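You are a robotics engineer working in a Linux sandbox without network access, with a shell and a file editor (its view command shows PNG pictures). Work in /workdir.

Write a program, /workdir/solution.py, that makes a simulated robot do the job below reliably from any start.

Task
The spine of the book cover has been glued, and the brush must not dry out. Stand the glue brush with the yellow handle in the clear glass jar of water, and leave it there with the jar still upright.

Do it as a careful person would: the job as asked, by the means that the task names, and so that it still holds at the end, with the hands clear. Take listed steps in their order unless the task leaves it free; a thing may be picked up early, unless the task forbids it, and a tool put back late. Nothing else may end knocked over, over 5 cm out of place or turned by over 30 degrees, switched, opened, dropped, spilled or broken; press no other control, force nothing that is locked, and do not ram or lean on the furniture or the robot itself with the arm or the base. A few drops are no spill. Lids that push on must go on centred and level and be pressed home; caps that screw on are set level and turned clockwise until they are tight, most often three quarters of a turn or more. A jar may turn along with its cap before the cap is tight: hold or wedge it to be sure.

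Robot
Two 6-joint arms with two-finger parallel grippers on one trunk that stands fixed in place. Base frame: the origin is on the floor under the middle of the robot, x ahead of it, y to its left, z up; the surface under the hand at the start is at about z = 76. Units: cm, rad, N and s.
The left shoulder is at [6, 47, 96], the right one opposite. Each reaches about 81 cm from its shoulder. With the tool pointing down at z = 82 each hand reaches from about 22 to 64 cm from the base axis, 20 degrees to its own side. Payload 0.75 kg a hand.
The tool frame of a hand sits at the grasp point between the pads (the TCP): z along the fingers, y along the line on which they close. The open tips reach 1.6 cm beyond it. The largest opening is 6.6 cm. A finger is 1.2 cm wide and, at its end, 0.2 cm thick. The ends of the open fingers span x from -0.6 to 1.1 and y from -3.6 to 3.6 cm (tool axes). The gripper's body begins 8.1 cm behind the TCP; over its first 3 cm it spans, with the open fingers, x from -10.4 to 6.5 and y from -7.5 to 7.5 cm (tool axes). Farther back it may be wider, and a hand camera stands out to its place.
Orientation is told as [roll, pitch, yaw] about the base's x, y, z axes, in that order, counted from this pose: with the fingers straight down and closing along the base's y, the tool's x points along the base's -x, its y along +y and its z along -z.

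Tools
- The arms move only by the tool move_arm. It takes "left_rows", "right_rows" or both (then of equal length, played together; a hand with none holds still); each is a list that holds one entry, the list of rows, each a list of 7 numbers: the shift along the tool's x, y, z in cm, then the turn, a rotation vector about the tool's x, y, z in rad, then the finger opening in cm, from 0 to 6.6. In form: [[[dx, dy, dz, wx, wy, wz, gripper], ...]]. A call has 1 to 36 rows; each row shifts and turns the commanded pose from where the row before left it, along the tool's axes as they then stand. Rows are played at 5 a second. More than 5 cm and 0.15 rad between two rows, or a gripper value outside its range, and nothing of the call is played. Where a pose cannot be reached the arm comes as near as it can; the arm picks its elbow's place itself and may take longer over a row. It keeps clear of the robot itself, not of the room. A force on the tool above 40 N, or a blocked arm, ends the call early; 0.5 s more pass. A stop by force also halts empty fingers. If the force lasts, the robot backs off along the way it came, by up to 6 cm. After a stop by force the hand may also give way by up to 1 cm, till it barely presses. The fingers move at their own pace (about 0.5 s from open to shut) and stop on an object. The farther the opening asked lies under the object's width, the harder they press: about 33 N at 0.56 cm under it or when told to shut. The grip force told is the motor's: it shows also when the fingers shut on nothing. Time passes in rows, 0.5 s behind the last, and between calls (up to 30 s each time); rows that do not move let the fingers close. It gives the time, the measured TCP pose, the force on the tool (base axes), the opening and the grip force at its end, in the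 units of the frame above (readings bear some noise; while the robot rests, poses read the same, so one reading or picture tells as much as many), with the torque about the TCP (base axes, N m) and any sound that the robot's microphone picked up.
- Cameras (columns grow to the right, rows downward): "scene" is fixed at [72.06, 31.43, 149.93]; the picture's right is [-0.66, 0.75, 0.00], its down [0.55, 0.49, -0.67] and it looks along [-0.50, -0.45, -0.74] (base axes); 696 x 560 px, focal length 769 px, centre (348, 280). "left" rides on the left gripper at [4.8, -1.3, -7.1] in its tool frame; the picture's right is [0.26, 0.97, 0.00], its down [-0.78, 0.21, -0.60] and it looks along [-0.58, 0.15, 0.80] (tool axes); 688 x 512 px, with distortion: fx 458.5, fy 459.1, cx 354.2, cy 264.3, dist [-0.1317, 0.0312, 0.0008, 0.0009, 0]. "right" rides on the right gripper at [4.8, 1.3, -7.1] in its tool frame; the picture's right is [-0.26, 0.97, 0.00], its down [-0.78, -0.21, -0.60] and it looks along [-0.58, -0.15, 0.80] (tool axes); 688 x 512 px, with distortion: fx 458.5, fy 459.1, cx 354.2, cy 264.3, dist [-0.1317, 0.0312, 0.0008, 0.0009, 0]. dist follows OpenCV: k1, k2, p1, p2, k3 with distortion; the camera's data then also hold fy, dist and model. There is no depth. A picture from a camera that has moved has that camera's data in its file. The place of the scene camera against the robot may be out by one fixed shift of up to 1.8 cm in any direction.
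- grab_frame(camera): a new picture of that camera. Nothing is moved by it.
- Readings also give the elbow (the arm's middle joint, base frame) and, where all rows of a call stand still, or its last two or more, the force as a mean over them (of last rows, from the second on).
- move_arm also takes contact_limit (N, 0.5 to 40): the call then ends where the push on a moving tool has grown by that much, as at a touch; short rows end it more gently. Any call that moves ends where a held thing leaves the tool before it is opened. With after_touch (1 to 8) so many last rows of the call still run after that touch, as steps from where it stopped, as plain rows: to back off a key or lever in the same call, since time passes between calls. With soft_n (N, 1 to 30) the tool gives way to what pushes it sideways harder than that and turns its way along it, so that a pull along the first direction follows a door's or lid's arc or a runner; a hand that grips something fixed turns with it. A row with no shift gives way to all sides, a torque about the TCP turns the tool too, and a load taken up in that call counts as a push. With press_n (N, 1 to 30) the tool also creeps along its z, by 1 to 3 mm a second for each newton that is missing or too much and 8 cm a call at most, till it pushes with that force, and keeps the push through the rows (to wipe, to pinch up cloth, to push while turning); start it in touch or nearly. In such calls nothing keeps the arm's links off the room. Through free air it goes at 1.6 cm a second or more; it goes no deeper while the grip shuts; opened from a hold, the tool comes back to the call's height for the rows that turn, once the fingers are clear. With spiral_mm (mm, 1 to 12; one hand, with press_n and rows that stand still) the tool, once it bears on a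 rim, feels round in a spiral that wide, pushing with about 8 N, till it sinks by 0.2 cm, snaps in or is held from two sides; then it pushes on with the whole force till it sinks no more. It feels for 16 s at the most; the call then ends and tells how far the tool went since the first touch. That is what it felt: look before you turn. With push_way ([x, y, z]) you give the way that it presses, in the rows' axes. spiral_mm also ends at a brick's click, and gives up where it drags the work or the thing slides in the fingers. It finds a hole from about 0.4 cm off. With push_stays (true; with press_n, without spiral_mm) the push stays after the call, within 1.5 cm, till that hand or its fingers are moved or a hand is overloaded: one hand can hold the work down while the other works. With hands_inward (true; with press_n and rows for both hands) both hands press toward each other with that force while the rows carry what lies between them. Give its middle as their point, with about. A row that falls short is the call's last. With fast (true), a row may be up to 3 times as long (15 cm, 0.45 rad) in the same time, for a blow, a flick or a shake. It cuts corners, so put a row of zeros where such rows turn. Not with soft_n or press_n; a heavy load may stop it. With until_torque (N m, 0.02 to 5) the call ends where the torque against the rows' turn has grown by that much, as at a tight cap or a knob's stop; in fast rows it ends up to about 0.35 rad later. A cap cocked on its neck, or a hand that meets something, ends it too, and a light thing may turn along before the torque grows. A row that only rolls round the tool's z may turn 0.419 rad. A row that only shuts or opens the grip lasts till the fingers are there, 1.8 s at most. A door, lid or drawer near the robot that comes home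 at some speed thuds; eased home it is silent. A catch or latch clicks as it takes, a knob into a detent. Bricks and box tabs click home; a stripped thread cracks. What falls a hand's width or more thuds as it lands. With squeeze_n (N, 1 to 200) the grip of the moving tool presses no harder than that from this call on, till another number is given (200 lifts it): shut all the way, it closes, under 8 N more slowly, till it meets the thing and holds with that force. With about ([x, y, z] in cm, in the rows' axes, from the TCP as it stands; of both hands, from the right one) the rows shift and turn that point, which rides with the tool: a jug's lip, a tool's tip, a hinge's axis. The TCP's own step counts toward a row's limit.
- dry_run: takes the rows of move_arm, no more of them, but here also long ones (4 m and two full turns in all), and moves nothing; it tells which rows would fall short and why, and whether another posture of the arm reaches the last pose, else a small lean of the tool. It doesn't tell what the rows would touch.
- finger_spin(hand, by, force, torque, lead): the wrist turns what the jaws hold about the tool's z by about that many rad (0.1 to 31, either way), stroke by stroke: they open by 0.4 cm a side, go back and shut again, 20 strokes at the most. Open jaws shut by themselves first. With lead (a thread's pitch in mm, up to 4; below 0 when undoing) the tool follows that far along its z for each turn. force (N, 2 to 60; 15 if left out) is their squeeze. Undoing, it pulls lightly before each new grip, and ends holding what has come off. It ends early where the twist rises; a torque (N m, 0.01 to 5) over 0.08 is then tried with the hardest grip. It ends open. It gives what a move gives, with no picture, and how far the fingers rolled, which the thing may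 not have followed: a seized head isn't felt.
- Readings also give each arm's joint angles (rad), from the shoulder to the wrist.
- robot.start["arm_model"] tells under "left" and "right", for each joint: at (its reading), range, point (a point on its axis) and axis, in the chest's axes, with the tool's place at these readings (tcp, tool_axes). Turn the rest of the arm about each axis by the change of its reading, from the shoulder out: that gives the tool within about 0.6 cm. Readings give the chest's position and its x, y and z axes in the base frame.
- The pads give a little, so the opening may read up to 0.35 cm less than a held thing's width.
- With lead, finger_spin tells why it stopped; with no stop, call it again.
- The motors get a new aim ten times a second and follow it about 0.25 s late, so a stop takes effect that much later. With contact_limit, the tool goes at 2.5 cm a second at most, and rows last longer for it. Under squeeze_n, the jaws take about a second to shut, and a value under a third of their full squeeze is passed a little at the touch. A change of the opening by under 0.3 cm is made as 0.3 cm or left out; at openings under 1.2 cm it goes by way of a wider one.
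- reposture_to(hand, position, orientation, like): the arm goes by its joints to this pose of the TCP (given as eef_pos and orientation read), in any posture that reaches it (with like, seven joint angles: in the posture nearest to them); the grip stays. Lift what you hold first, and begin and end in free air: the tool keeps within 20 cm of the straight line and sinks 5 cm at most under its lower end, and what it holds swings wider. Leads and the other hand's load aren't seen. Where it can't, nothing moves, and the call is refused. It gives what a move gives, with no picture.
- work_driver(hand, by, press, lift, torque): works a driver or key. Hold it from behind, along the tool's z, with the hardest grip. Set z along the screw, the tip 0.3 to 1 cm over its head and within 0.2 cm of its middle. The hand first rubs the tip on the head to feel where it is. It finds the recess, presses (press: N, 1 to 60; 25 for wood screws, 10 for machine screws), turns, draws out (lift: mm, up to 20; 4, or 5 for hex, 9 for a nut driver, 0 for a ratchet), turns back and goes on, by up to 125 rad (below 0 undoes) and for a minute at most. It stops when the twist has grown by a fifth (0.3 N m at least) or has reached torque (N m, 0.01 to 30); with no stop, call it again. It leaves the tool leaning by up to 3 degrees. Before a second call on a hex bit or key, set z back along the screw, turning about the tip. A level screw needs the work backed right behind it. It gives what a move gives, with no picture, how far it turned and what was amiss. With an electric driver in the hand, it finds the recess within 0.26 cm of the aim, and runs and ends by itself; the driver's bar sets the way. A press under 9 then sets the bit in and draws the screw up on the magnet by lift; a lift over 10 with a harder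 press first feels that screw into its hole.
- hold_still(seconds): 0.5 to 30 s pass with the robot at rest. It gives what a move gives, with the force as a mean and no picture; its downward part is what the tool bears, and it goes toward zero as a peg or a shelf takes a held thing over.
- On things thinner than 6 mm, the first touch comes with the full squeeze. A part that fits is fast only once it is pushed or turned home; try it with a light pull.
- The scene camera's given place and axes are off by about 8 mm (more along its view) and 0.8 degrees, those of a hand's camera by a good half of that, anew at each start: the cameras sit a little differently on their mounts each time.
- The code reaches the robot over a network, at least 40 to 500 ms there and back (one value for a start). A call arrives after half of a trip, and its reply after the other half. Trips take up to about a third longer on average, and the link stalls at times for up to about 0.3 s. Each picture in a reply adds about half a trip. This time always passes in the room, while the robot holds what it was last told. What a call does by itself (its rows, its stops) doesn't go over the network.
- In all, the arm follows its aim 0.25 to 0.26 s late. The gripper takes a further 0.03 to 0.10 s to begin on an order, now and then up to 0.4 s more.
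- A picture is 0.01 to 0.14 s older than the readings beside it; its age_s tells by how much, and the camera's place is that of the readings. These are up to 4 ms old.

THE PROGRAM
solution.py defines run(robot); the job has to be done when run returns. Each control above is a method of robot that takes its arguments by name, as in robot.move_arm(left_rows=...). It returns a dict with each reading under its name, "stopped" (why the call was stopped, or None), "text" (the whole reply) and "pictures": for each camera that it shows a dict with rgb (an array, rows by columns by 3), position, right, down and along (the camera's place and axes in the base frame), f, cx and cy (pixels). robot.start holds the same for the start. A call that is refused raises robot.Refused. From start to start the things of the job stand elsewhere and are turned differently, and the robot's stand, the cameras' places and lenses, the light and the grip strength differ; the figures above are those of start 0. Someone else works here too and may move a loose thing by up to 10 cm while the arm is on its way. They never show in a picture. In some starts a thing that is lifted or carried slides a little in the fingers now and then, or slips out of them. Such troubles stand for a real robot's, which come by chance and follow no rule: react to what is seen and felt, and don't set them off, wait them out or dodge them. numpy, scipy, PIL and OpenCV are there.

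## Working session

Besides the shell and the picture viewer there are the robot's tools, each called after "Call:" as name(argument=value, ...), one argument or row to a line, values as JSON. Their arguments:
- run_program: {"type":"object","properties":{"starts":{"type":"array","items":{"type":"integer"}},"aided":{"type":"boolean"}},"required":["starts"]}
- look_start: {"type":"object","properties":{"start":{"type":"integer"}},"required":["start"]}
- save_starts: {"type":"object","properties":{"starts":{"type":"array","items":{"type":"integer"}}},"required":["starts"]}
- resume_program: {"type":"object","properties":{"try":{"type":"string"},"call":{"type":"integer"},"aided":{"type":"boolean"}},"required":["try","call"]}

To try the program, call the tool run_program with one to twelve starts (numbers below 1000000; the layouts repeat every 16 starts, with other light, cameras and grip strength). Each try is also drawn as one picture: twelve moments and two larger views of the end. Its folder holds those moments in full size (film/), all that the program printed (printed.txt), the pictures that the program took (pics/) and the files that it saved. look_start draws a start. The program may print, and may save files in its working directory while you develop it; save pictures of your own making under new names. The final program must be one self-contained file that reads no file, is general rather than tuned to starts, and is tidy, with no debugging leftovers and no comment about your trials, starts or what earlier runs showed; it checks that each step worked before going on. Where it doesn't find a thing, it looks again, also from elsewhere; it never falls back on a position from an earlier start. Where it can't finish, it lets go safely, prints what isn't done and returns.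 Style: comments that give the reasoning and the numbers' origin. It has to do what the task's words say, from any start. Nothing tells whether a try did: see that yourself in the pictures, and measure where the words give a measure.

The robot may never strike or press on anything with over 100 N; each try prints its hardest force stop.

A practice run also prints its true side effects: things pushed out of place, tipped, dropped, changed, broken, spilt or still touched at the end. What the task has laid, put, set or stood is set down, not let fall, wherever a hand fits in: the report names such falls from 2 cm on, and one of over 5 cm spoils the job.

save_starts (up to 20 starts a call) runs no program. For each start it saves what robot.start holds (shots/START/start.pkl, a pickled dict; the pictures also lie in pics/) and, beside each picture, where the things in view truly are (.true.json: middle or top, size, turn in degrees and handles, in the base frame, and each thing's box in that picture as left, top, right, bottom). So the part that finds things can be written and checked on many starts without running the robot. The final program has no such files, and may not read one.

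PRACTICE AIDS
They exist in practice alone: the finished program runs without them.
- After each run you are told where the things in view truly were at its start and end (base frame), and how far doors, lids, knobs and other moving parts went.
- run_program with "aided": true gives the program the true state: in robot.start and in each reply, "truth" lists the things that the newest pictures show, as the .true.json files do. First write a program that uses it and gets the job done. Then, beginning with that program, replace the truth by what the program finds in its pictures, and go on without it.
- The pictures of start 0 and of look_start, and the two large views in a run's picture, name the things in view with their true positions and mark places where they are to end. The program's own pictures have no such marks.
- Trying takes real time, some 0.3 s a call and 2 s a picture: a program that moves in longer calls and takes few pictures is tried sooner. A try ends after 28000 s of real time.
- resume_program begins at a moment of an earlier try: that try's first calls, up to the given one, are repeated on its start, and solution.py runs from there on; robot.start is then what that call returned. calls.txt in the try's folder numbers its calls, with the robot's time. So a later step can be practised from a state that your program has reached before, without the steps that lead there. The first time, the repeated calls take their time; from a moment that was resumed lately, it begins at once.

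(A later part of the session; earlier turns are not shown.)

```bash
cd /workdir && sed -n 421,900p dev/p2.py; cat dev/dbg.py; cat dev/sum.sh
```

```text
    def pick_up(self, arm, hold):
        """Come down on the brush by sight, feel the table, pinch and lift.

        Returns False, with the hand up again, if a closer look speaks against this hold.
        """
        self.stand_aside(arm.partner)
        least_merit = pick_merit(arm, self.brush, hold, self.jar) / 4
        hover = (self.brush * hold.inverse()).shifted(14 * UP)
        # For the first look, stand off along the brush so that its handle shows
        # in the upper half of the picture, which the fingers leave free.
        camera, way = hover * arm.mount, self.brush.R[:, 0]
        ray = camera.R @ [0, -0.2, 1]
        seen = camera.p + ray * (TABLE_Z - camera.p[2]) / ray[2]
        arm.opening = PICK_OPEN
        arm.travel(hover.shifted(np.clip((self.brush.along(11) - seen) @ way, -8, 8) * way), self.jar)
        sights, pivots = [], []

        def measure():
            """Refit the brush; returns how far along, above and beside it the pinch is."""
            sights.append(self.sight_lying(arm))
            pivots.append(arm.pose.at(PINCH))
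            self.brush, misfit = fit_lying(sights, self.brush, pivots)
            if misfit > 6:
                raise Setback("the brush has moved")
            return self.brush.inverse().at(pivots[-1]) * [1, -1, 1]

        measure()
        for height in (9, 5):
            if pick_merit(arm, self.brush, hold, self.jar) < least_merit:
                arm.rise()
                return False
            arm.line((self.brush * hold.inverse()).shifted(height * UP), 1.5)
            _, above, beside = measure()
        # From here on only down and sideways: a joint that turns back upsets the lag.
        for _ in range(5):
            sink = np.clip(above - 1.4, 0, 2)
            arm.line(arm.aim.shifted(self.brush.R @ [0, sink, -beside]), 0.7)
            _, above, beside = measure()
            if above < 2.2 and abs(beside) < 0.6:
                break
        arm.touch_table()
        grip, _, beside = measure()
        if abs(beside) > PICK_OPEN / 2 - BRUSH_R:
            raise Setback("the handle is not between the fingers")
        arm.fingers(0.0, 5)
        if not HELD_WIDTH[0] < arm.width < HELD_WIDTH[1]:
            raise Setback("the fingers did not close on the handle")
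        arm.hold = Pose(PINCH - grip * hold.R[:, 0], hold.R)
        arm.rise()
        return True

    def lay_down(self, arm):
        """Set the held brush on the table where it can be taken better, and withdraw."""
        arm.rise()
        self.stand_aside(arm.partner)
        # If it has swung far in the fingers, the table will swing it back.
        tip, handle = arm.hold.p, arm.hold.R[:, 0]
        tilt = np.clip(np.arcsin(-handle[2]), -0.4, 0.5)
        hold = pinched(-np.sign(handle[0]), tilt, (PINCH - tip) @ handle)
        place = Planner(self.arms, self.jar).handier_place(arm, hold, self.brush, self.views)
        hand = place * hold.inverse()
        arm.travel(hand.shifted(14 * UP), self.jar)
        arm.line(hand.shifted(5 * UP))
        arm.nudge(hand.shifted(1.6 * UP))
        arm.touch_table()
        arm.hold = None
        arm.fingers(PICK_OPEN)
        arm.rise()

    def watch(self, arm, see, posted):
        """Pairs of jar and brush sightings, from two directions if that can be had.

        The scene camera gives one unless an arm is in its way; this free hand
        goes to up to three places, starting where it is if it is posted.
        """
        pairs, tried = [], []

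        def azimuth_of(view):
            return np.arctan2(*(view.place - self.jar)[1::-1])

        for camera, stay in [("scene", True), (arm.name, posted)] + 2 * [(arm.name, False)]:
            if not stay:
                post = plan_post(arm, self.jar, tried)
                if post is None:
                    break
                self.go_empty(arm, post)
            view = self.look(camera)
            jar = see_jar(view, self.jar)
            if jar and norm(on_table(jar.foot) - self.jar) > 5:  # more than a camera errs
                self.jar = on_table(jar.foot)
            sight = jar and see(jar)
            if sight:
                pairs.append((jar, sight))
            if sight or view.on_hand:
                tried.append(azimuth_of(view))
            good = np.array([azimuth_of(jar.view) for jar, _ in pairs])
            if len(good) > 1 and abs(np.sin(good - good[:, None])).max() > 0.45:
                break
        return pairs

    def line_up(self, arm):
        """Bring the bristles over the middle of the mouth.

        Returns the brush as it is to stand and the last sightings of the jar,
        or None if this hold cannot serve the jar.
        """
        plan, posted = None, False
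        for _ in range(10):
            if plan is None or stand_merit(arm, standing(self.jar, *plan), arm.hold, self.jar) < 0.1:
                merit, *plan = plan_stand(arm, arm.hold, self.jar, arm.aim)
                if merit < 0.15:
                    return None
                self.stand_aside(arm.partner)
                posted = False
                # Arrive 3 cm higher, which leaves room for a brush that has slid.
                brush = over_mouth(standing(self.jar, *plan), self.jar, ENTRY_GAP + 3)
                arm.travel(brush * arm.hold.inverse(), self.jar)
            else:
                brush = over_mouth(standing(self.jar, *plan), self.jar, ENTRY_GAP)
                arm.nudge(brush * arm.hold.inverse())
            pairs = self.watch(arm.partner, lambda jar: see_held(jar.view, arm.pose * arm.hold), posted)
            posted = True
            arm.fingers(0.0, 1)  # a fresh reading, which also tells of a slip
            if not pairs:
                raise Setback("the held brush and the jar do not show together")
            brush, jar, misfit = fit_held(pairs, arm.pose, arm.hold)
            if misfit > 2:  # the views disagree: something moved between them
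                continue
            arm.hold, self.jar = arm.pose.inverse() * brush, jar
            wanted = standing(jar, *plan)
            # What is left is made up for on the way down; the mouth has 2.8 cm to spare.
            if (norm((brush.p - jar)[:2]) < 1.0 and brush.p[2] < jar[2] + JAR_H + ENTRY_GAP + 1.5
                    and brush.R[:, 0] @ wanted.R[:, 0] > np.cos(0.07)
                    and stand_merit(arm, wanted, arm.hold, jar) >= 0.1):
                return wanted, [sight for sight, _ in pairs]
        raise Setback("the brush could not be lined up with the jar")

    def lower_into_jar(self, arm, wanted, sightings):
        """Lower the brush to the jar's floor; False, with it lifted again, if the jar has gone."""
        mouth, floor = (brush * arm.hold.inverse() for brush in (over_mouth(wanted, self.jar, -1), wanted))
        # Each leg makes up for the lag of the one before, so they shrink toward the floor.
        for legs in ([mouth], [floor.shifted(height * UP) for height in (2.5, 1.0, 0.4, 0.1)]):
            for hand in legs:
                arm.nudge(hand, 0.6)
            if any(jar_has_gone(jar, self.look(jar.view.camera)) for jar in sightings):
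                arm.rise()
                return False
        return True

    def stand_in_jar(self, arm):
        """Stand the held brush in the jar and let go; False if this hold cannot do it."""
        for _ in range(3):
            lined_up = self.line_up(arm)
            if lined_up is None:
                return False
            if self.lower_into_jar(arm, *lined_up):
                arm.hold, onto = None, lined_up[0].R[:, 1]
                arm.fingers(PICK_OPEN, 5)
                # Draw the fingers back off the handle before going up.
                arm.line(arm.within_reach(arm.aim.shifted(3 * UP - 6 * onto)), 1.0)
                arm.line(arm.within_reach(arm.aim.shifted(10 * UP - 4 * onto)))
                return True
        raise Setback("the jar did not stay under the brush")

    def stands_in_jar(self, watcher=None):
        """Whether two views show the jar upright, with the handle rising out of its mouth."""
        arm = watcher or min(self.arms, key=lambda arm: norm(arm.shoulder - self.jar))
        self.stand_aside(arm.partner)
        return len(self.watch(arm, see_standing, posted=arm is watcher)) > 1

    def attempt(self):
        """One go from a look at the table onward; True once the job is done."""
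        if self.survey():
            return True
        planner = Planner(self.arms, self.jar)
        for wanted_merit in (0.3, 0.4, 0.6, 0.8):  # ask for more room after each false start
            direct = planner.best(self.brush, to_jar=True)[0] > wanted_merit
            merit, arm, hold = planner.best(self.brush, to_jar=direct)
            if merit > 0.05 and self.pick_up(arm, hold):
                break
        else:
            raise Setback("neither hand can get at the brush")
        if direct and self.stand_in_jar(arm):
            return self.stands_in_jar(arm.partner)
        self.lay_down(arm)
        return False

    def recover(self):
        """Leave both hands empty and high, with the brush set down if it was held."""
        for arm in self.arms:
            if arm.hold is None:
                arm.fingers(max(arm.opening, PICK_OPEN))
                arm.rise()
            else:
                self.lay_down(arm)
        self.views = []  # they are out of date now


def succeeds(robot, step):
    """Run a step; False, with the reason printed, if it meets a setback."""
    try:
        return step() is not False
    except (Setback, robot.Refused) as setback:
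        print(f"Setback: {setback}.")
        return False


def run(robot):
    job, ready = Job(robot), True
    for _ in range(10):
        if ready and succeeds(robot, job.attempt):
            print("Done: the brush stands in the upright jar.")
            return
        ready = succeeds(robot, job.recover)
    print("Not done: the brush could not be seen standing in the upright jar.")


# ======== debug harness
import pickle as _pk, traceback as _tb
_run=run
def run(robot):
    np.set_printoptions(precision=2,suppress=True,linewidth=200)
    S={'truth':robot.start.get('truth'),'n':0};out=open('dbg.txt','w')
    def log(*a): print(*a,file=out,flush=True)
    def tr(name):
        for t in S['truth'] or []:
            if t['name']==name: return t
    def trs():
        b,j=tr('glue brush'),tr('water jar')
        return (f"B{b['centre']} y{b.get('yaw')} t{b.get('tilt')} z{b.get('foot_top_z')}" if b else '')+(f" J{j['centre']} t{j.get('tilt')}" if j else '')
    class P:
        Refused=robot.Refused;start=robot.start
        def __getattr__(s,n):
            def f(**k):
                r=getattr(robot,n)(**k);S['n']+=1;S['truth']=r.get('truth')
                if n=='move_arm':
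                    h='left' if 'left_rows' in k else 'right';a=[x for x in S['job'].arms if x.name==h][0]
                    log(f"  {S['n']} t{r['t']} {h[0]} n{len(k[h+'_rows'][0])}",r[h+'_eef_pos'],'lag',np.array(r[h+'_eef_pos'])-a.aim.p,'F',r[h+'_contact_force'],'w',r[h+'_width'],r['stopped'] or '',[f'{q}:{v}' for q,v in r.items() if 'reach' in q or 'sound' in q or 'hear' in q] or '',trs())
                elif n=='grab_frame': log(f"  {S['n']} pic",k['camera'],trs())
                return r
            return f
    g=globals()
    def wrap(o,n,fmt,pre=False):
        f=g[n] if o is None else getattr(o,n)
        def w(*a,**k):
            if pre: log(n,fmt(a,None))
            r=f(*a,**k)
            if not pre: log(n,fmt(a,r))
            return r
        g.__setitem__(n,w) if o is None else setattr(o,n,w)
    def bs(b): return f"c{b.along(9.3)} tip{b.p} yaw{np.degrees(np.arctan2(-b.R[1,0],-b.R[0,0])):.0f} el{np.degrees(np.arcsin(b.R[2,0])):.0f}"
    def hs(h): return f"side{-np.sign(h.R[0,0]):.0f} tilt{np.degrees(np.arcsin(-h.R[2,0])):.0f} sw{np.degrees(np.arcsin(h.R[1,0])):.0f} grip{(PINCH-h.p)@h.R[:,0]:.1f}"
    wrap(Job,'__init__',lambda a,r:S.__setitem__('job',a[0]),True)
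    wrap(Job,'survey',lambda a,r:f"jar{a[0].jar} {bs(a[0].brush) if a[0].brush else None}")
    wrap(Job,'pick_up',lambda a,r:f"{a[1].name} {hs(a[2])} merit {pick_merit(a[1],a[0].brush,a[2],a[0].jar):.2f} stand {np.array(plan_stand(a[1],a[2],a[0].jar))*[1,57.3,57.3]}",True)
    wrap(Planner,'handier_place',lambda a,r:bs(r))
    wrap(Job,'lower_into_jar',lambda a,r:bs(a[2]),True)
    wrap(None,'jar_has_gone',lambda a,r:r)
    wrap(None,'plan_post',lambda a,r:r and r.at(a[0].mount.p)-a[1])
    wrap(None,'camera_side_error',lambda a,r:r and round(r,2))
    wrap(None,'fit_lying',lambda a,r:f"{bs(r[0])} rel{r[0].inverse().at(a[2][-1])} misfit {r[1]:.1f} marks {list(a[0][-1].marks)}")
    wrap(None,'fit_held',lambda a,r:f"n{len(a[0])} {bs(r[0])} jar{r[1]} rel{r[0].along(9.3)-r[1]} misfit {r[2]:.2f} {hs(a[1].inverse()*r[0])}"+(f" ERR{r[0].along(9.3)-r[1]-(np.array(tr('glue brush')['centre'])-[*tr('water jar')['centre'][:2],76])}" if tr('glue brush') and tr('water jar') else ''))
    wrap(None,'see_jar',lambda a,r:r and f"{r.foot} {r.score:.2f}")
    wrap(None,'see_held',lambda a,r:r and list(r.marks))
    wrap(None,'see_standing',lambda a,r:bool(r))
    _p=print
    def pr(*a,**k):
        _p(*a,**k)
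        if not k: log('>>>',*a)
    g['print']=pr
    _run(P())
# summary of a batch: sum.sh NNN
for d in $(ls -d /workdir/runs/$1_* | sort -V); do echo "== $d  pics $(grep -c ' pic ' $d/dbg.txt) $(grep -o ' t[0-9.]* [lr] ' $d/dbg.txt | tail -1) jarNone $(sed 1,4d $d/dbg.txt | grep -c 'see_jar None') heldNone $(grep -c 'see_held None' $d/dbg.txt) standFalse $(grep -c 'see_standing False' $d/dbg.txt) lie $(grep fit_lying $d/dbg.txt | grep -o 'misfit [0-9.]*' | cut -d' ' -f2 | tr '\n' ' ')"; grep "^pick_up\|>>>\|handier\|jar_has_gone True" $d/dbg.txt | cut -c1-150; grep fit_held $d/dbg.txt | sed 's/ c\[.*misfit/ misfit/'; done
```

```bash
cd /workdir && grep -v "^  [0-9]* t" runs/012_start27/dbg.txt | cut -c1-220; echo; grep -v "^  [0-9]* t" runs/012_start11/dbg.txt | cut -c1-220 | tail -32; cat dev/t5.py; cat dev/t2.py; cat dev/data.py
```

```text
__init__ None
see_jar [51.19 38.11 75.52] 0.76
see_jar None
see_jar [50.23 38.46 76.38] 0.89
survey jar[50.71 38.28 76.  ] c[35.92 -5.17 76.4 ] tip[30.97  2.7  76.4 ] yaw122 el0
pick_up left side1 tilt-20 sw0 grip14.5 merit 0.54 stand [  0.59 280.02  20.  ]
  3 pic left B[35.0, -4.5, 76.4] y122.0 t0 z[76.0, 76.8] J[50.7, 39.0, 80.8] t0
camera_side_error 0.31
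fit_lying c[34.82 -4.91 76.4 ] tip[29.52  2.74 76.4 ] yaw125 el0 rel[  7.09 -13.94   1.22] misfit 0.1 marks [18.6]
  5 pic left B[35.0, -4.5, 76.4] y122.0 t0 z[76.0, 76.8] J[50.7, 39.0, 80.8] t0
camera_side_error 0.3
fit_lying c[34.43 -4.91 76.39] tip[29.2   2.78 76.39] yaw124 el0 rel[14.52 -8.92  0.8 ] misfit 0.4 marks [18.6]
  7 pic left B[35.0, -4.5, 76.4] y122.0 t0 z[76.0, 76.8] J[50.7, 39.0, 80.8] t0
camera_side_error 0.31
fit_lying c[34.58 -4.74 76.4 ] tip[29.37  2.96 76.4 ] yaw124 el0 rel[14.71 -5.45  0.24] misfit 0.5 marks [18.6]
  9 pic left B[35.0, -4.5, 76.4] y122.0 t0 z[76.0, 76.8] J[50.7, 39.0, 80.8] t0
camera_side_error 0.61
fit_lying c[34.82 -4.42 76.46] tip[29.68  3.34 76.46] yaw124 el0 rel[14.76 -3.28 -0.35] misfit 1.0 marks [18.6]
  11 pic left B[35.0, -4.5, 76.4] y122.0 t0 z[76.0, 76.8] J[50.7, 39.0, 80.8] t0
camera_side_error None
fit_lying c[34.88 -4.32 76.48] tip[29.74  3.43 76.48] yaw124 el0 rel[14.89 -1.49 -0.46] misfit 1.3 marks [18.6]
  19 pic left B[35.0, -4.5, 76.4] y122.0 t0 z[76.0, 76.8] J[50.7, 39.0, 80.8] t0
camera_side_error 0.33
fit_lying c[34.74 -4.36 76.47] tip[29.55  3.36 76.47] yaw124 el0 rel[14.96 -0.38 -0.26] misfit 1.2 marks [18.6]
  23 pic scene B[51.3, 39.7, 98.9] y-128.0 t82 z[89.6, 108.2] J[50.7, 39.0, 80.8] t0
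see_jar None
plan_post None
>>> Setback: the held brush and the jar do not show together.
handier_place c[39.74  5.64 76.47] tip[35.09 13.7  76.47] yaw120 el0
  42 pic scene B[40.1, 5.4, 76.4] y117.0 t0 z[76.0, 76.8] J[50.7, 39.0, 80.8] t0
  43 pic left B[40.1, 5.4, 76.4] y117.0 t0 z[76.0, 76.8] J[50.7, 39.0, 80.8] t0
  44 pic right B[40.1, 5.4, 76.4] y117.0 t0 z[76.0, 76.8] J[50.7, 39.0, 80.8] t0
see_jar [51.18 38.1  75.52] 0.76
see_jar None
see_jar None
survey jar[51.18 38.1  76.  ] c[40.86  4.74 76.4 ] tip[36.62 13.02 76.4 ] yaw117 el0
pick_up left side1 tilt-10 sw0 grip14.5 merit 1.00 stand [ 1. 20. 20.]
  47 pic left B[40.1, 5.4, 76.4] y117.0 t0 z[76.0, 76.8] J[50.7, 39.0, 80.8] t0
camera_side_error 0.33
fit_lying c[40.02  4.98 76.4 ] tip[35.38 13.05 76.4 ] yaw120 el0 rel[  7.3  -14.39   0.93] misfit 0.1 marks [18.6]
  49 pic left B[40.1, 5.4, 76.4] y117.0 t0 z[76.0, 76.8] J[50.7, 39.0, 80.8] t0
camera_side_error 0.33
fit_lying c[39.46  5.04 76.39] tip[34.89 13.14 76.39] yaw119 el0 rel[14.8  -9.07  0.75] misfit 0.6 marks [18.6]
  51 pic left B[46.5, 9.7, 76.4] y116.0 t0 z[76.0, 76.8] J[50.7, 39.0, 80.8] t0
camera_side_error 0.36
fit_lying c[38.17 11.09 83.01] tip[34.01 19.4  83.01] yaw117 el0 rel[20.75  1.09 -0.96] misfit 13.2 marks [18.6]
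>>> Setback: the brush has moved.
  57 pic scene B[47.8, 10.5, 76.4] y116.0 t0 z[76.0, 76.8] J[50.7, 39.0, 80.8] t0
  58 pic left B[47.8, 10.5, 76.4] y116.0 t0 z[76.0, 76.8] J[50.7, 39.0, 80.8] t0
  59 pic right B[47.8, 10.5, 76.4] y116.0 t0 z[76.0, 76.8] J[50.7, 39.0, 80.8] t0
see_jar [51.18 38.1  75.53] 0.76
see_jar None
see_jar None
survey jar[51.18 38.1  76.  ] c[48.46  9.85 76.4 ] tip[44.39 18.21 76.4 ] yaw116 el0
pick_up left side1 tilt-10 sw0 grip13.0 merit 1.00 stand [ 0.62 30.   20.  ]
  62 pic left B[47.8, 10.5, 76.4] y116.0 t0 z[76.0, 76.8] J[50.7, 39.0, 80.8] t0
camera_side_error 0.33
fit_lying c[47.7  10.41 76.44] tip[43.22 18.55 76.44] yaw119 el0 rel[  5.77 -14.15   0.35] misfit 0.2 marks [6.0, 18.6]
  64 pic left B[47.8, 10.5, 76.4] y116.0 t0 z[76.0, 76.8] J[50.7, 39.0, 80.8] t0
camera_side_error 0.29
fit_lying c[47.18 10.16 76.42] tip[42.76 18.34 76.42] yaw118 el0 rel[12.95 -9.19  0.79] misfit 0.7 marks [18.6]
  66 pic left B[47.8, 10.5, 76.4] y116.0 t0 z[76.0, 76.8] J[50.7, 39.0, 80.8] t0
camera_side_error 0.31
fit_lying c[47.35 10.28 76.42] tip[42.94 18.47 76.42] yaw118 el0 rel[13.21 -5.63  0.16] misfit 0.7 marks [18.6]
  68 pic left B[47.8, 10.5, 76.4] y116.0 t0 z[76.0, 76.8] J[50.7, 39.0, 80.8] t0
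camera_side_error 0.32
fit_lying c[47.44 10.36 76.43] tip[43.03 18.55 76.43] yaw118 el0 rel[13.3  -3.53 -0.03] misfit 0.8 marks [18.6]
  70 pic left B[47.8, 10.5, 76.4] y116.0 t0 z[76.0, 76.8] J[50.7, 39.0, 80.8] t0
camera_side_error 0.3
fit_lying c[47.46 10.41 76.42] tip[43.04 18.6  76.42] yaw118 el0 rel[13.31 -1.55 -0.18] misfit 0.8 marks [18.6]
  79 pic left B[47.8, 10.5, 76.4] y116.0 t0 z[76.0, 76.8] J[50.7, 39.0, 80.8] t0
camera_side_error 0.32
fit_lying c[47.48 10.47 76.4 ] tip[43.06 18.64 76.4 ] yaw118 el0 rel[13.3  -0.26 -0.23] misfit 0.8 marks [18.6]
  83 pic scene B[50.3, 34.5, 97.5] y66.0 t71 z[88.6, 106.5] J[50.7, 39.0, 80.8] t0
see_jar [51.23 38.04 75.73] 0.69
see_held [6.0, 2.2, 18.6]
plan_post [-29.68 -51.41  49.09]
  85 pic right B[50.2, 34.5, 97.6] y66.0 t71 z[88.7, 106.6] J[50.7, 39.0, 80.8] t0
see_jar [51.84 36.39 74.56] 0.62
see_held [6.0, 2.2]
fit_held n2 c[50.55 34.69 97.28] tip[51.78 37.46 88.49] yaw66 el71 jar[50.9  38.97 76.  ] rel[-0.35 -4.28 21.28] misfit 0.27 side1 tilt-10 sw-3 grip13.9 ERR[ 0.15  0.22 -0.42]
  88 pic scene B[49.5, 35.7, 96.6] y70.0 t70 z[87.7, 105.5] J[50.7, 39.0, 80.8] t0
see_jar [51.2  38.03 75.62] 0.72
see_held [6.0, 2.2, 18.6]
  89 pic right B[49.5, 35.7, 96.6] y70.0 t70 z[87.7, 105.5] J[50.7, 39.0, 80.8] t0
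see_jar [51.59 36.14 74.86] 0.62
see_held [6.0, 2.2]
fit_held n2 c[49.87 35.9  96.21] tip[50.98 38.71 87.41] yaw69 el71 jar[51.05 38.79 76.  ] rel[-1.18 -2.89 20.21] misfit 0.26 side1 tilt-9 sw-3 grip14.0 ERR[ 0.02  0.41 -0.39]
lower_into_jar c[50.53 37.36 85.14] tip[51.62 40.35 76.4 ] yaw70 el70
  92 pic scene B[49.6, 35.9, 95.2] y67.0 t68 z[86.4, 104.0] J[50.7, 39.0, 80.8] t0
jar_has_gone False
  93 pic right B[49.5, 35.9, 95.2] y67.0 t68 z[86.4, 104.0] J[50.7, 39.0, 80.8] t0
jar_has_gone False
  98 pic scene B[50.3, 37.2, 85.8] y69.0 t69 z[76.9, 94.6] J[50.7, 39.0, 80.8] t0
jar_has_gone False
  99 pic right B[50.3, 37.2, 85.8] y69.0 t69 z[76.9, 94.6] J[50.7, 39.0, 80.8] t0
jar_has_gone False
  104 pic scene B[49.9, 37.1, 84.1] y69.0 t56 z[76.2, 92.1] J[50.7, 39.0, 80.8] t0
see_jar [51.13 38.15 75.54] 0.65
see_standing True
  105 pic right B[49.9, 37.1, 84.1] y69.0 t56 z[76.2, 92.1] J[50.7, 39.0, 80.8] t0
see_jar [51.57 36.15 74.83] 0.65
see_standing True
>>> Done: the brush stands in the upright jar.

see_jar [49.19 38.45 77.57] 0.68
see_held [6.0, 2.2]
  28 pic right B[50.6, 41.1, 98.0] y-104.0 t81 z[88.7, 107.2] J[50.7, 39.0, 80.8] t0
see_jar None
plan_post None
fit_held n1 c[50.42 41.03 98.57] tip[50.48 39.34 89.43] yaw-88 el79 jar[50.15 39.49 76.  ] rel[ 0.27  1.54 22.57] misfit 0.21 side1 tilt-20 sw0 grip14.2 ERR[ 0.37 -0.56  0.67]
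  31 pic scene B[50.6, 41.2, 96.2] y-118.0 t82 z[86.9, 105.5] J[50.7, 39.0, 80.8] t0
see_jar [49.4  38.27 77.86] 0.67
see_held [6.0, 2.2]
  32 pic right B[50.6, 41.2, 96.2] y-118.0 t82 z[86.9, 105.5] J[50.7, 39.0, 80.8] t0
see_jar None
plan_post None
fit_held n1 c[50.49 41.1  96.92] tip[50.31 39.44 87.77] yaw-96 el80 jar[50.2  39.39 76.  ] rel[ 0.29  1.71 20.92] misfit 0.24 side1 tilt-21 sw1 grip14.0 ERR[ 0.39 -0.49  0.72]
lower_into_jar c[50.34 40.19 85.56] tip[50.06 38.6  76.4 ] yaw-100 el80
  35 pic scene B[50.6, 41.2, 93.0] y-123.0 t82 z[83.7, 102.3] J[50.7, 39.0, 80.8] t0
jar_has_gone False
  40 pic scene B[50.6, 40.3, 85.6] y-129.0 t83 z[76.3, 94.9] J[50.7, 39.0, 80.8] t0
jar_has_gone False
  45 pic scene B[51.8, 40.7, 84.2] y-127.0 t56 z[76.2, 92.1] J[50.7, 39.0, 80.8] t0
see_jar [49.71 38.02 78.17] 0.65
see_standing True
  46 pic right B[51.8, 40.7, 84.2] y-127.0 t56 z[76.2, 92.1] J[50.7, 39.0, 80.8] t0
see_jar None
plan_post [-38.16 -45.47  49.09]
  48 pic right B[51.8, 40.7, 84.2] y-127.0 t56 z[76.2, 92.1] J[50.7, 39.0, 80.8] t0
see_jar [53.29 36.78 73.82] 0.61
see_standing False
plan_post [-29.68 -51.41  49.09]
  50 pic right B[51.8, 40.7, 84.2] y-127.0 t56 z[76.2, 92.1] J[50.7, 39.0, 80.8] t0
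see_jar [53.21 37.33 73.36] 0.61
see_standing True
>>> Done: the brush stands in the upright jar.
from sol import *
from data import load
import time
np.set_printoptions(precision=1,suppress=True,linewidth=200)
class R: pass
def put(a,P):
    a.readings[a.name+'_eef_pos']=P.p;a.readings[a.name+'_orientation']=Rotation.from_matrix(P.R@a.DOWN).as_euler('xyz');a.aim=P
for s in range(16):
    d,T=load(s);r=R();r.start=d;j=Job(r);t0=time.time()
    b=T['scene']['glue brush'];jar=np.r_[T['scene']['water jar']['centre'][:2],76];az=np.radians(b['yaw'])+np.pi
    br=lying(np.array(b['centre'])-9.3*bearing(az),az)
    pl=Planner(j.arms,jar);m,a,h=pl.best(br,True);o=a.partner
    put(o,o.lookout(*ASIDE));put(a,(br*h.inverse()).shifted(14*UP));a.hold=h
    m,*plan=plan_stand(a,h,jar,a.aim);P=over_mouth(standing(jar,*plan),jar,5)*h.inverse()
    ok=a.route(P,jar) is not None;put(a,P);used=[];out=[]
    for k in range(3):
        p=plan_post(o,jar,used)
        if p is None: out.append(None);break
        put(o,p);c=p.at(o.mount.p)-jar-12*UP;used.append(np.arctan2(c[1],c[0]));out.append((round(np.degrees(used[-1])),round(np.degrees(np.arcsin(unit(c)[2]))),round(norm(c))))
    print(s,a.name,jar[:2],np.degrees(plan),ok,out,round(time.time()-t0,1))
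from sol import *
from data import load
import time
np.set_printoptions(precision=2,suppress=True,linewidth=200)
def hs(h): return f"side{-np.sign(h.R[0,0]):.0f} tilt{np.degrees(np.arcsin(-h.R[2,0])):.0f} grip{(PINCH-h.p)@h.R[:,0]:.1f}"
class R: pass
for s in range(16):
    d,T=load(s);r=R();r.start=d;j=Job(r);t0=time.time()
    if s==0:
        for a in j.arms: q=a.joints(a.pose);P=a.pose_of(q[None]);print(q,P.p-a.pose.p,abs(P.R-a.pose.R).max(),a.lean_limit,a.upper,a.fore,a.hand_length)
    b=T['scene']['glue brush'];jar=np.r_[T['scene']['water jar']['centre'][:2],76];az=np.radians(b['yaw'])+np.pi
    br=lying(np.array(b['centre'])-9.3*bearing(az),az)
    pl=Planner(j.arms,jar);m,a,h=pl.best(br,True)
    print(s,round(m,2),a.name,hs(h),np.array(plan_stand(a,h,jar))*[1,57.3,57.3],round(time.time()-t0,2))
import pickle,json,numpy as np
def load(s):
    d=pickle.load(open(f'/workdir/shots/{s}/start.pkl','rb'));T={}
    for c in ['scene','left','right']:
        T[c]={x['name']:x for x in json.load(open(f'/workdir/shots/{s}/pics/000_{c}.true.json'))['things']}
    return d,T
```

```bash
cd /workdir && python3 - <<'E'
import glob,re
zs=[]
for f in glob.glob('runs/01[0-2]_*/dbg.txt')+glob.glob('runs/00[7-9]_*/dbg.txt'):
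    L=open(f).read().split('\n')
    prev=None
    for l in L:
        m=re.match(r'\s+\d+ t[\d.]+ [lr] n(\d+) \[([^\]]*)\].* w ([\d.]+)',l)
        if m:
            z=float(m.group(2).split(',')[2]);w=float(m.group(3))
            if prev and prev[1]>3 and w<1.3 and z<82: zs.append(prev[0])
            prev=(z,w)
print(sorted(zs))
E
sed -n '/lower_into_jar/,$p' runs/012_start27/dbg.txt | cut -c1-230; cat runs/012_start27/printed.txt
```

```text
[77.29, 77.3, 77.38, 77.41, 77.5, 77.52, 77.52, 77.55, 77.56, 77.57, 77.63, 77.64, 77.64, 77.65, 77.66, 77.66, 77.67, 77.67, 77.68, 77.69, 77.71, 77.72, 77.74, 77.77, 77.78, 77.78, 77.81, 77.84, 77.84, 77.98, 77.98, 77.98, 77.98, 78.03, 78.07, 78.07, 78.07, 78.12, 78.33, 78.34, 78.37, 78.49, 79.35, 79.48]
lower_into_jar c[50.53 37.36 85.14] tip[51.62 40.35 76.4 ] yaw70 el70
  91 t163.2 l n5 [49.62, 35.94, 99.49] lag [0.2  0.01 0.29] F [5.4, 1.2, 4.3] w 0.7   B[49.6, 35.9, 95.2] y67.0 t68 z[86.4, 104.0] J[50.7, 39.0, 80.8] t0
  92 pic scene B[49.6, 35.9, 95.2] y67.0 t68 z[86.4, 104.0] J[50.7, 39.0, 80.8] t0
jar_has_gone False
  93 pic right B[49.5, 35.9, 95.2] y67.0 t68 z[86.4, 104.0] J[50.7, 39.0, 80.8] t0
jar_has_gone False
  94 t167.7 l n13 [50.1, 36.98, 92.44] lag [-0.02 -0.3   0.39] F [-11.9, -2.3, 4.6] w 0.7   B[49.9, 36.9, 88.2] y71.0 t69 z[79.4, 97.1] J[50.7, 39.0, 80.8] t0
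  95 t169.2 l n3 [50.24, 37.29, 90.86] lag [-0.09 -0.31  0.4 ] F [-17.1, -3.7, 5.3] w 0.7   B[50.0, 37.2, 86.7] y72.0 t69 z[77.8, 95.5] J[50.7, 39.0, 80.8] t0
  96 t170.4 l n2 [50.42, 37.37, 90.23] lag [ 0.02 -0.24  0.39] F [-17.6, -2.6, 5.4] w 0.7   B[50.2, 37.2, 86.0] y71.0 t69 z[77.2, 94.9] J[50.7, 39.0, 80.8] t0
  97 t171.4 l n1 [50.47, 37.32, 90.0] lag [ 0.18 -0.21  0.45] F [5.4, 0.5, 4.0] w 0.7   B[50.3, 37.2, 85.8] y69.0 t69 z[76.9, 94.6] J[50.7, 39.0, 80.8] t0
  98 pic scene B[50.3, 37.2, 85.8] y69.0 t69 z[76.9, 94.6] J[50.7, 39.0, 80.8] t0
jar_has_gone False
  99 pic right B[50.3, 37.2, 85.8] y69.0 t69 z[76.9, 94.6] J[50.7, 39.0, 80.8] t0
jar_has_gone False
  100 t175.4 l n5 [50.45, 37.33, 89.96] lag [ 0.16 -0.2   0.41] F [-1.9, 0.0, -0.4] w 3.6   B[49.9, 37.1, 84.1] y69.0 t56 z[76.2, 92.1] J[50.7, 39.0, 80.8] t0
  101 t177.9 l n8 [52.21, 42.41, 94.69] lag [-0.01 -0.42  0.08] F [-22.2, -6.1, 3.8] w 3.6   B[49.9, 37.1, 84.1] y69.0 t56 z[76.2, 92.1] J[50.7, 39.0, 80.8] t0
  102 t179.9 l n6 [53.66, 46.0, 105.35] lag [ 0.15 -0.36 -0.62] F [-18.7, -6.8, -3.4] w 3.6   B[49.9, 37.1, 84.1] y69.0 t56 z[76.2, 92.1] J[50.7, 39.0, 80.8] t0
  103 t186.8 l n26 [34.06, 51.81, 102.97] lag [ 0.33 -0.11 -0.48] F [15.3, 3.2, 3.1] w 6.61   B[49.9, 37.1, 84.1] y69.0 t56 z[76.2, 92.1] J[50.7, 39.0, 80.8] t0
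  104 pic scene B[49.9, 37.1, 84.1] y69.0 t56 z[76.2, 92.1] J[50.7, 39.0, 80.8] t0
see_jar [51.13 38.15 75.54] 0.65
see_standing True
  105 pic right B[49.9, 37.1, 84.1] y69.0 t56 z[76.2, 92.1] J[50.7, 39.0, 80.8] t0
see_jar [51.57 36.15 74.83] 0.65
see_standing True
>>> Done: the brush stands in the upright jar.
Setback: the held brush and the jar do not show together.
Setback: the brush has moved.
Done: the brush stands in the upright jar.
```

```bash
cd /workdir && cat > dev/rel.py <<'E'
import glob,re,sys
for f in sorted(sum([glob.glob(f'runs/{b}_*/dbg.txt') for b in sys.argv[1:]],[])):
    L=open(f).read().split('\n');prev=None;low=False
    for l in L:
        if l.startswith('lower_into_jar'): low=True
        m=re.match(r'\s+\d+ t[\d.]+ [lr] n(\d+) \[([^\]]*)\].*F \[([^\]]*)\] w ([\d.]+).*B\[([^\]]*)\] y\S+ t(\d+) z\[([^\]]*)\]',l)
        if m and low:
            w=float(m.group(4))
            if w<1.3: prev=m
            elif prev and 3<w<4:
                print(f[5:-8],'F',prev.group(3),'| low',prev.group(7).split(',')[0],'->',m.group(7).split(',')[0],'tilt',prev.group(6),'->',m.group(6),'fall %.1f'%(float(prev.group(5).split(',')[2])-float(m.group(5).split(',')[2])));prev=None;low=False
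E
python3 dev/rel.py 010 011 012
```

```text
010_start10 F -1.7, -5.7, 4.0 | low 76.3 -> 76.2 tilt 69 -> 57 fall 1.0
010_start11 F -13.9, 23.4, 7.1 | low 76.0 -> 76.0 tilt 0 -> 0 fall 0.0
010_start11 F -3.4, 4.9, 5.1 | low 75.9 -> 76.0 tilt 1 -> 0 fall 0.1
010_start12 F -15.1, -13.0, 4.8 | low 76.3 -> 76.2 tilt 69 -> 57 fall 0.9
010_start13 F 0.6, 1.8, 4.2 | low 76.4 -> 76.2 tilt 70 -> 56 fall 1.1
010_start14 F -0.4, -0.1, 6.2 | low 76.0 -> 76.0 tilt 2 -> 0 fall 0.0
010_start14 F 2.7, -3.3, 6.7 | low 76.0 -> 76.0 tilt 1 -> 0 fall 0.0
010_start14 F 3.7, -3.8, 5.4 | low 76.0 -> 76.0 tilt 1 -> 0 fall 0.0
010_start14 F 0.3, -3.1, 7.4 | low 76.3 -> 76.2 tilt 71 -> 57 fall 1.0
010_start15 F -4.3, 14.1, 8.4 | low 76.3 -> 76.2 tilt 83 -> 57 fall 1.4
010_start16 F -8.6, -19.4, 6.3 | low 76.7 -> 76.2 tilt 105 -> 124 fall 1.7
010_start3 F 1.1, 2.3, 4.1 | low 76.8 -> 76.2 tilt 85 -> 68 fall 1.8
010_start4 F -15.7, -14.4, 4.3 | low 76.7 -> 76.2 tilt 70 -> 56 fall 1.4
010_start5 F -5.4, -15.6, 5.8 | low 76.6 -> 76.2 tilt 69 -> 56 fall 1.3
010_start8 F 1.4, 3.8, 3.6 | low 76.3 -> 76.2 tilt 71 -> 56 fall 1.0
010_start9 F -10.9, 11.2, 1.6 | low 76.5 -> 76.2 tilt 70 -> 57 fall 1.2
012_start11 F -11.6, 8.2, 17.3 | low 76.3 -> 76.2 tilt 83 -> 57 fall 1.4
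012_start14 F -6.3, 9.5, 5.2 | low 76.4 -> 76.2 tilt 71 -> 57 fall 1.1
012_start17 F 1.8, -0.8, 4.5 | low 76.8 -> 76.2 tilt 69 -> 56 fall 1.5
012_start18 F -12.4, -13.7, 4.0 | low 76.8 -> 76.2 tilt 71 -> 56 fall 1.6
012_start20 F 4.3, 2.6, 4.9 | low 76.8 -> 76.2 tilt 71 -> 56 fall 1.5
012_start22 F -10.4, -18.0, 7.0 | low 76.4 -> 76.4 tilt 90 -> 91 fall 0.1
012_start23 F -16.5, -18.0, 6.7 | low 76.3 -> 76.2 tilt 80 -> 56 fall 1.5
012_start24 F -5.1, -16.3, 4.2 | low 76.3 -> 76.2 tilt 70 -> 56 fall 1.0
012_start27 F 5.4, 0.5, 4.0 | low 76.9 -> 76.2 tilt 69 -> 56 fall 1.7
012_start29 F -6.2, -8.0, 6.0 | low 76.5 -> 76.2 tilt 70 -> 56 fall 1.3
012_start31 F -0.9, 0.0, 3.2 | low 76.4 -> 76.2 tilt 70 -> 57 fall 1.0
012_start9 F -15.8, 15.0, 1.1 | low 76.5 -> 76.2 tilt 70 -> 56 fall 1.2
```

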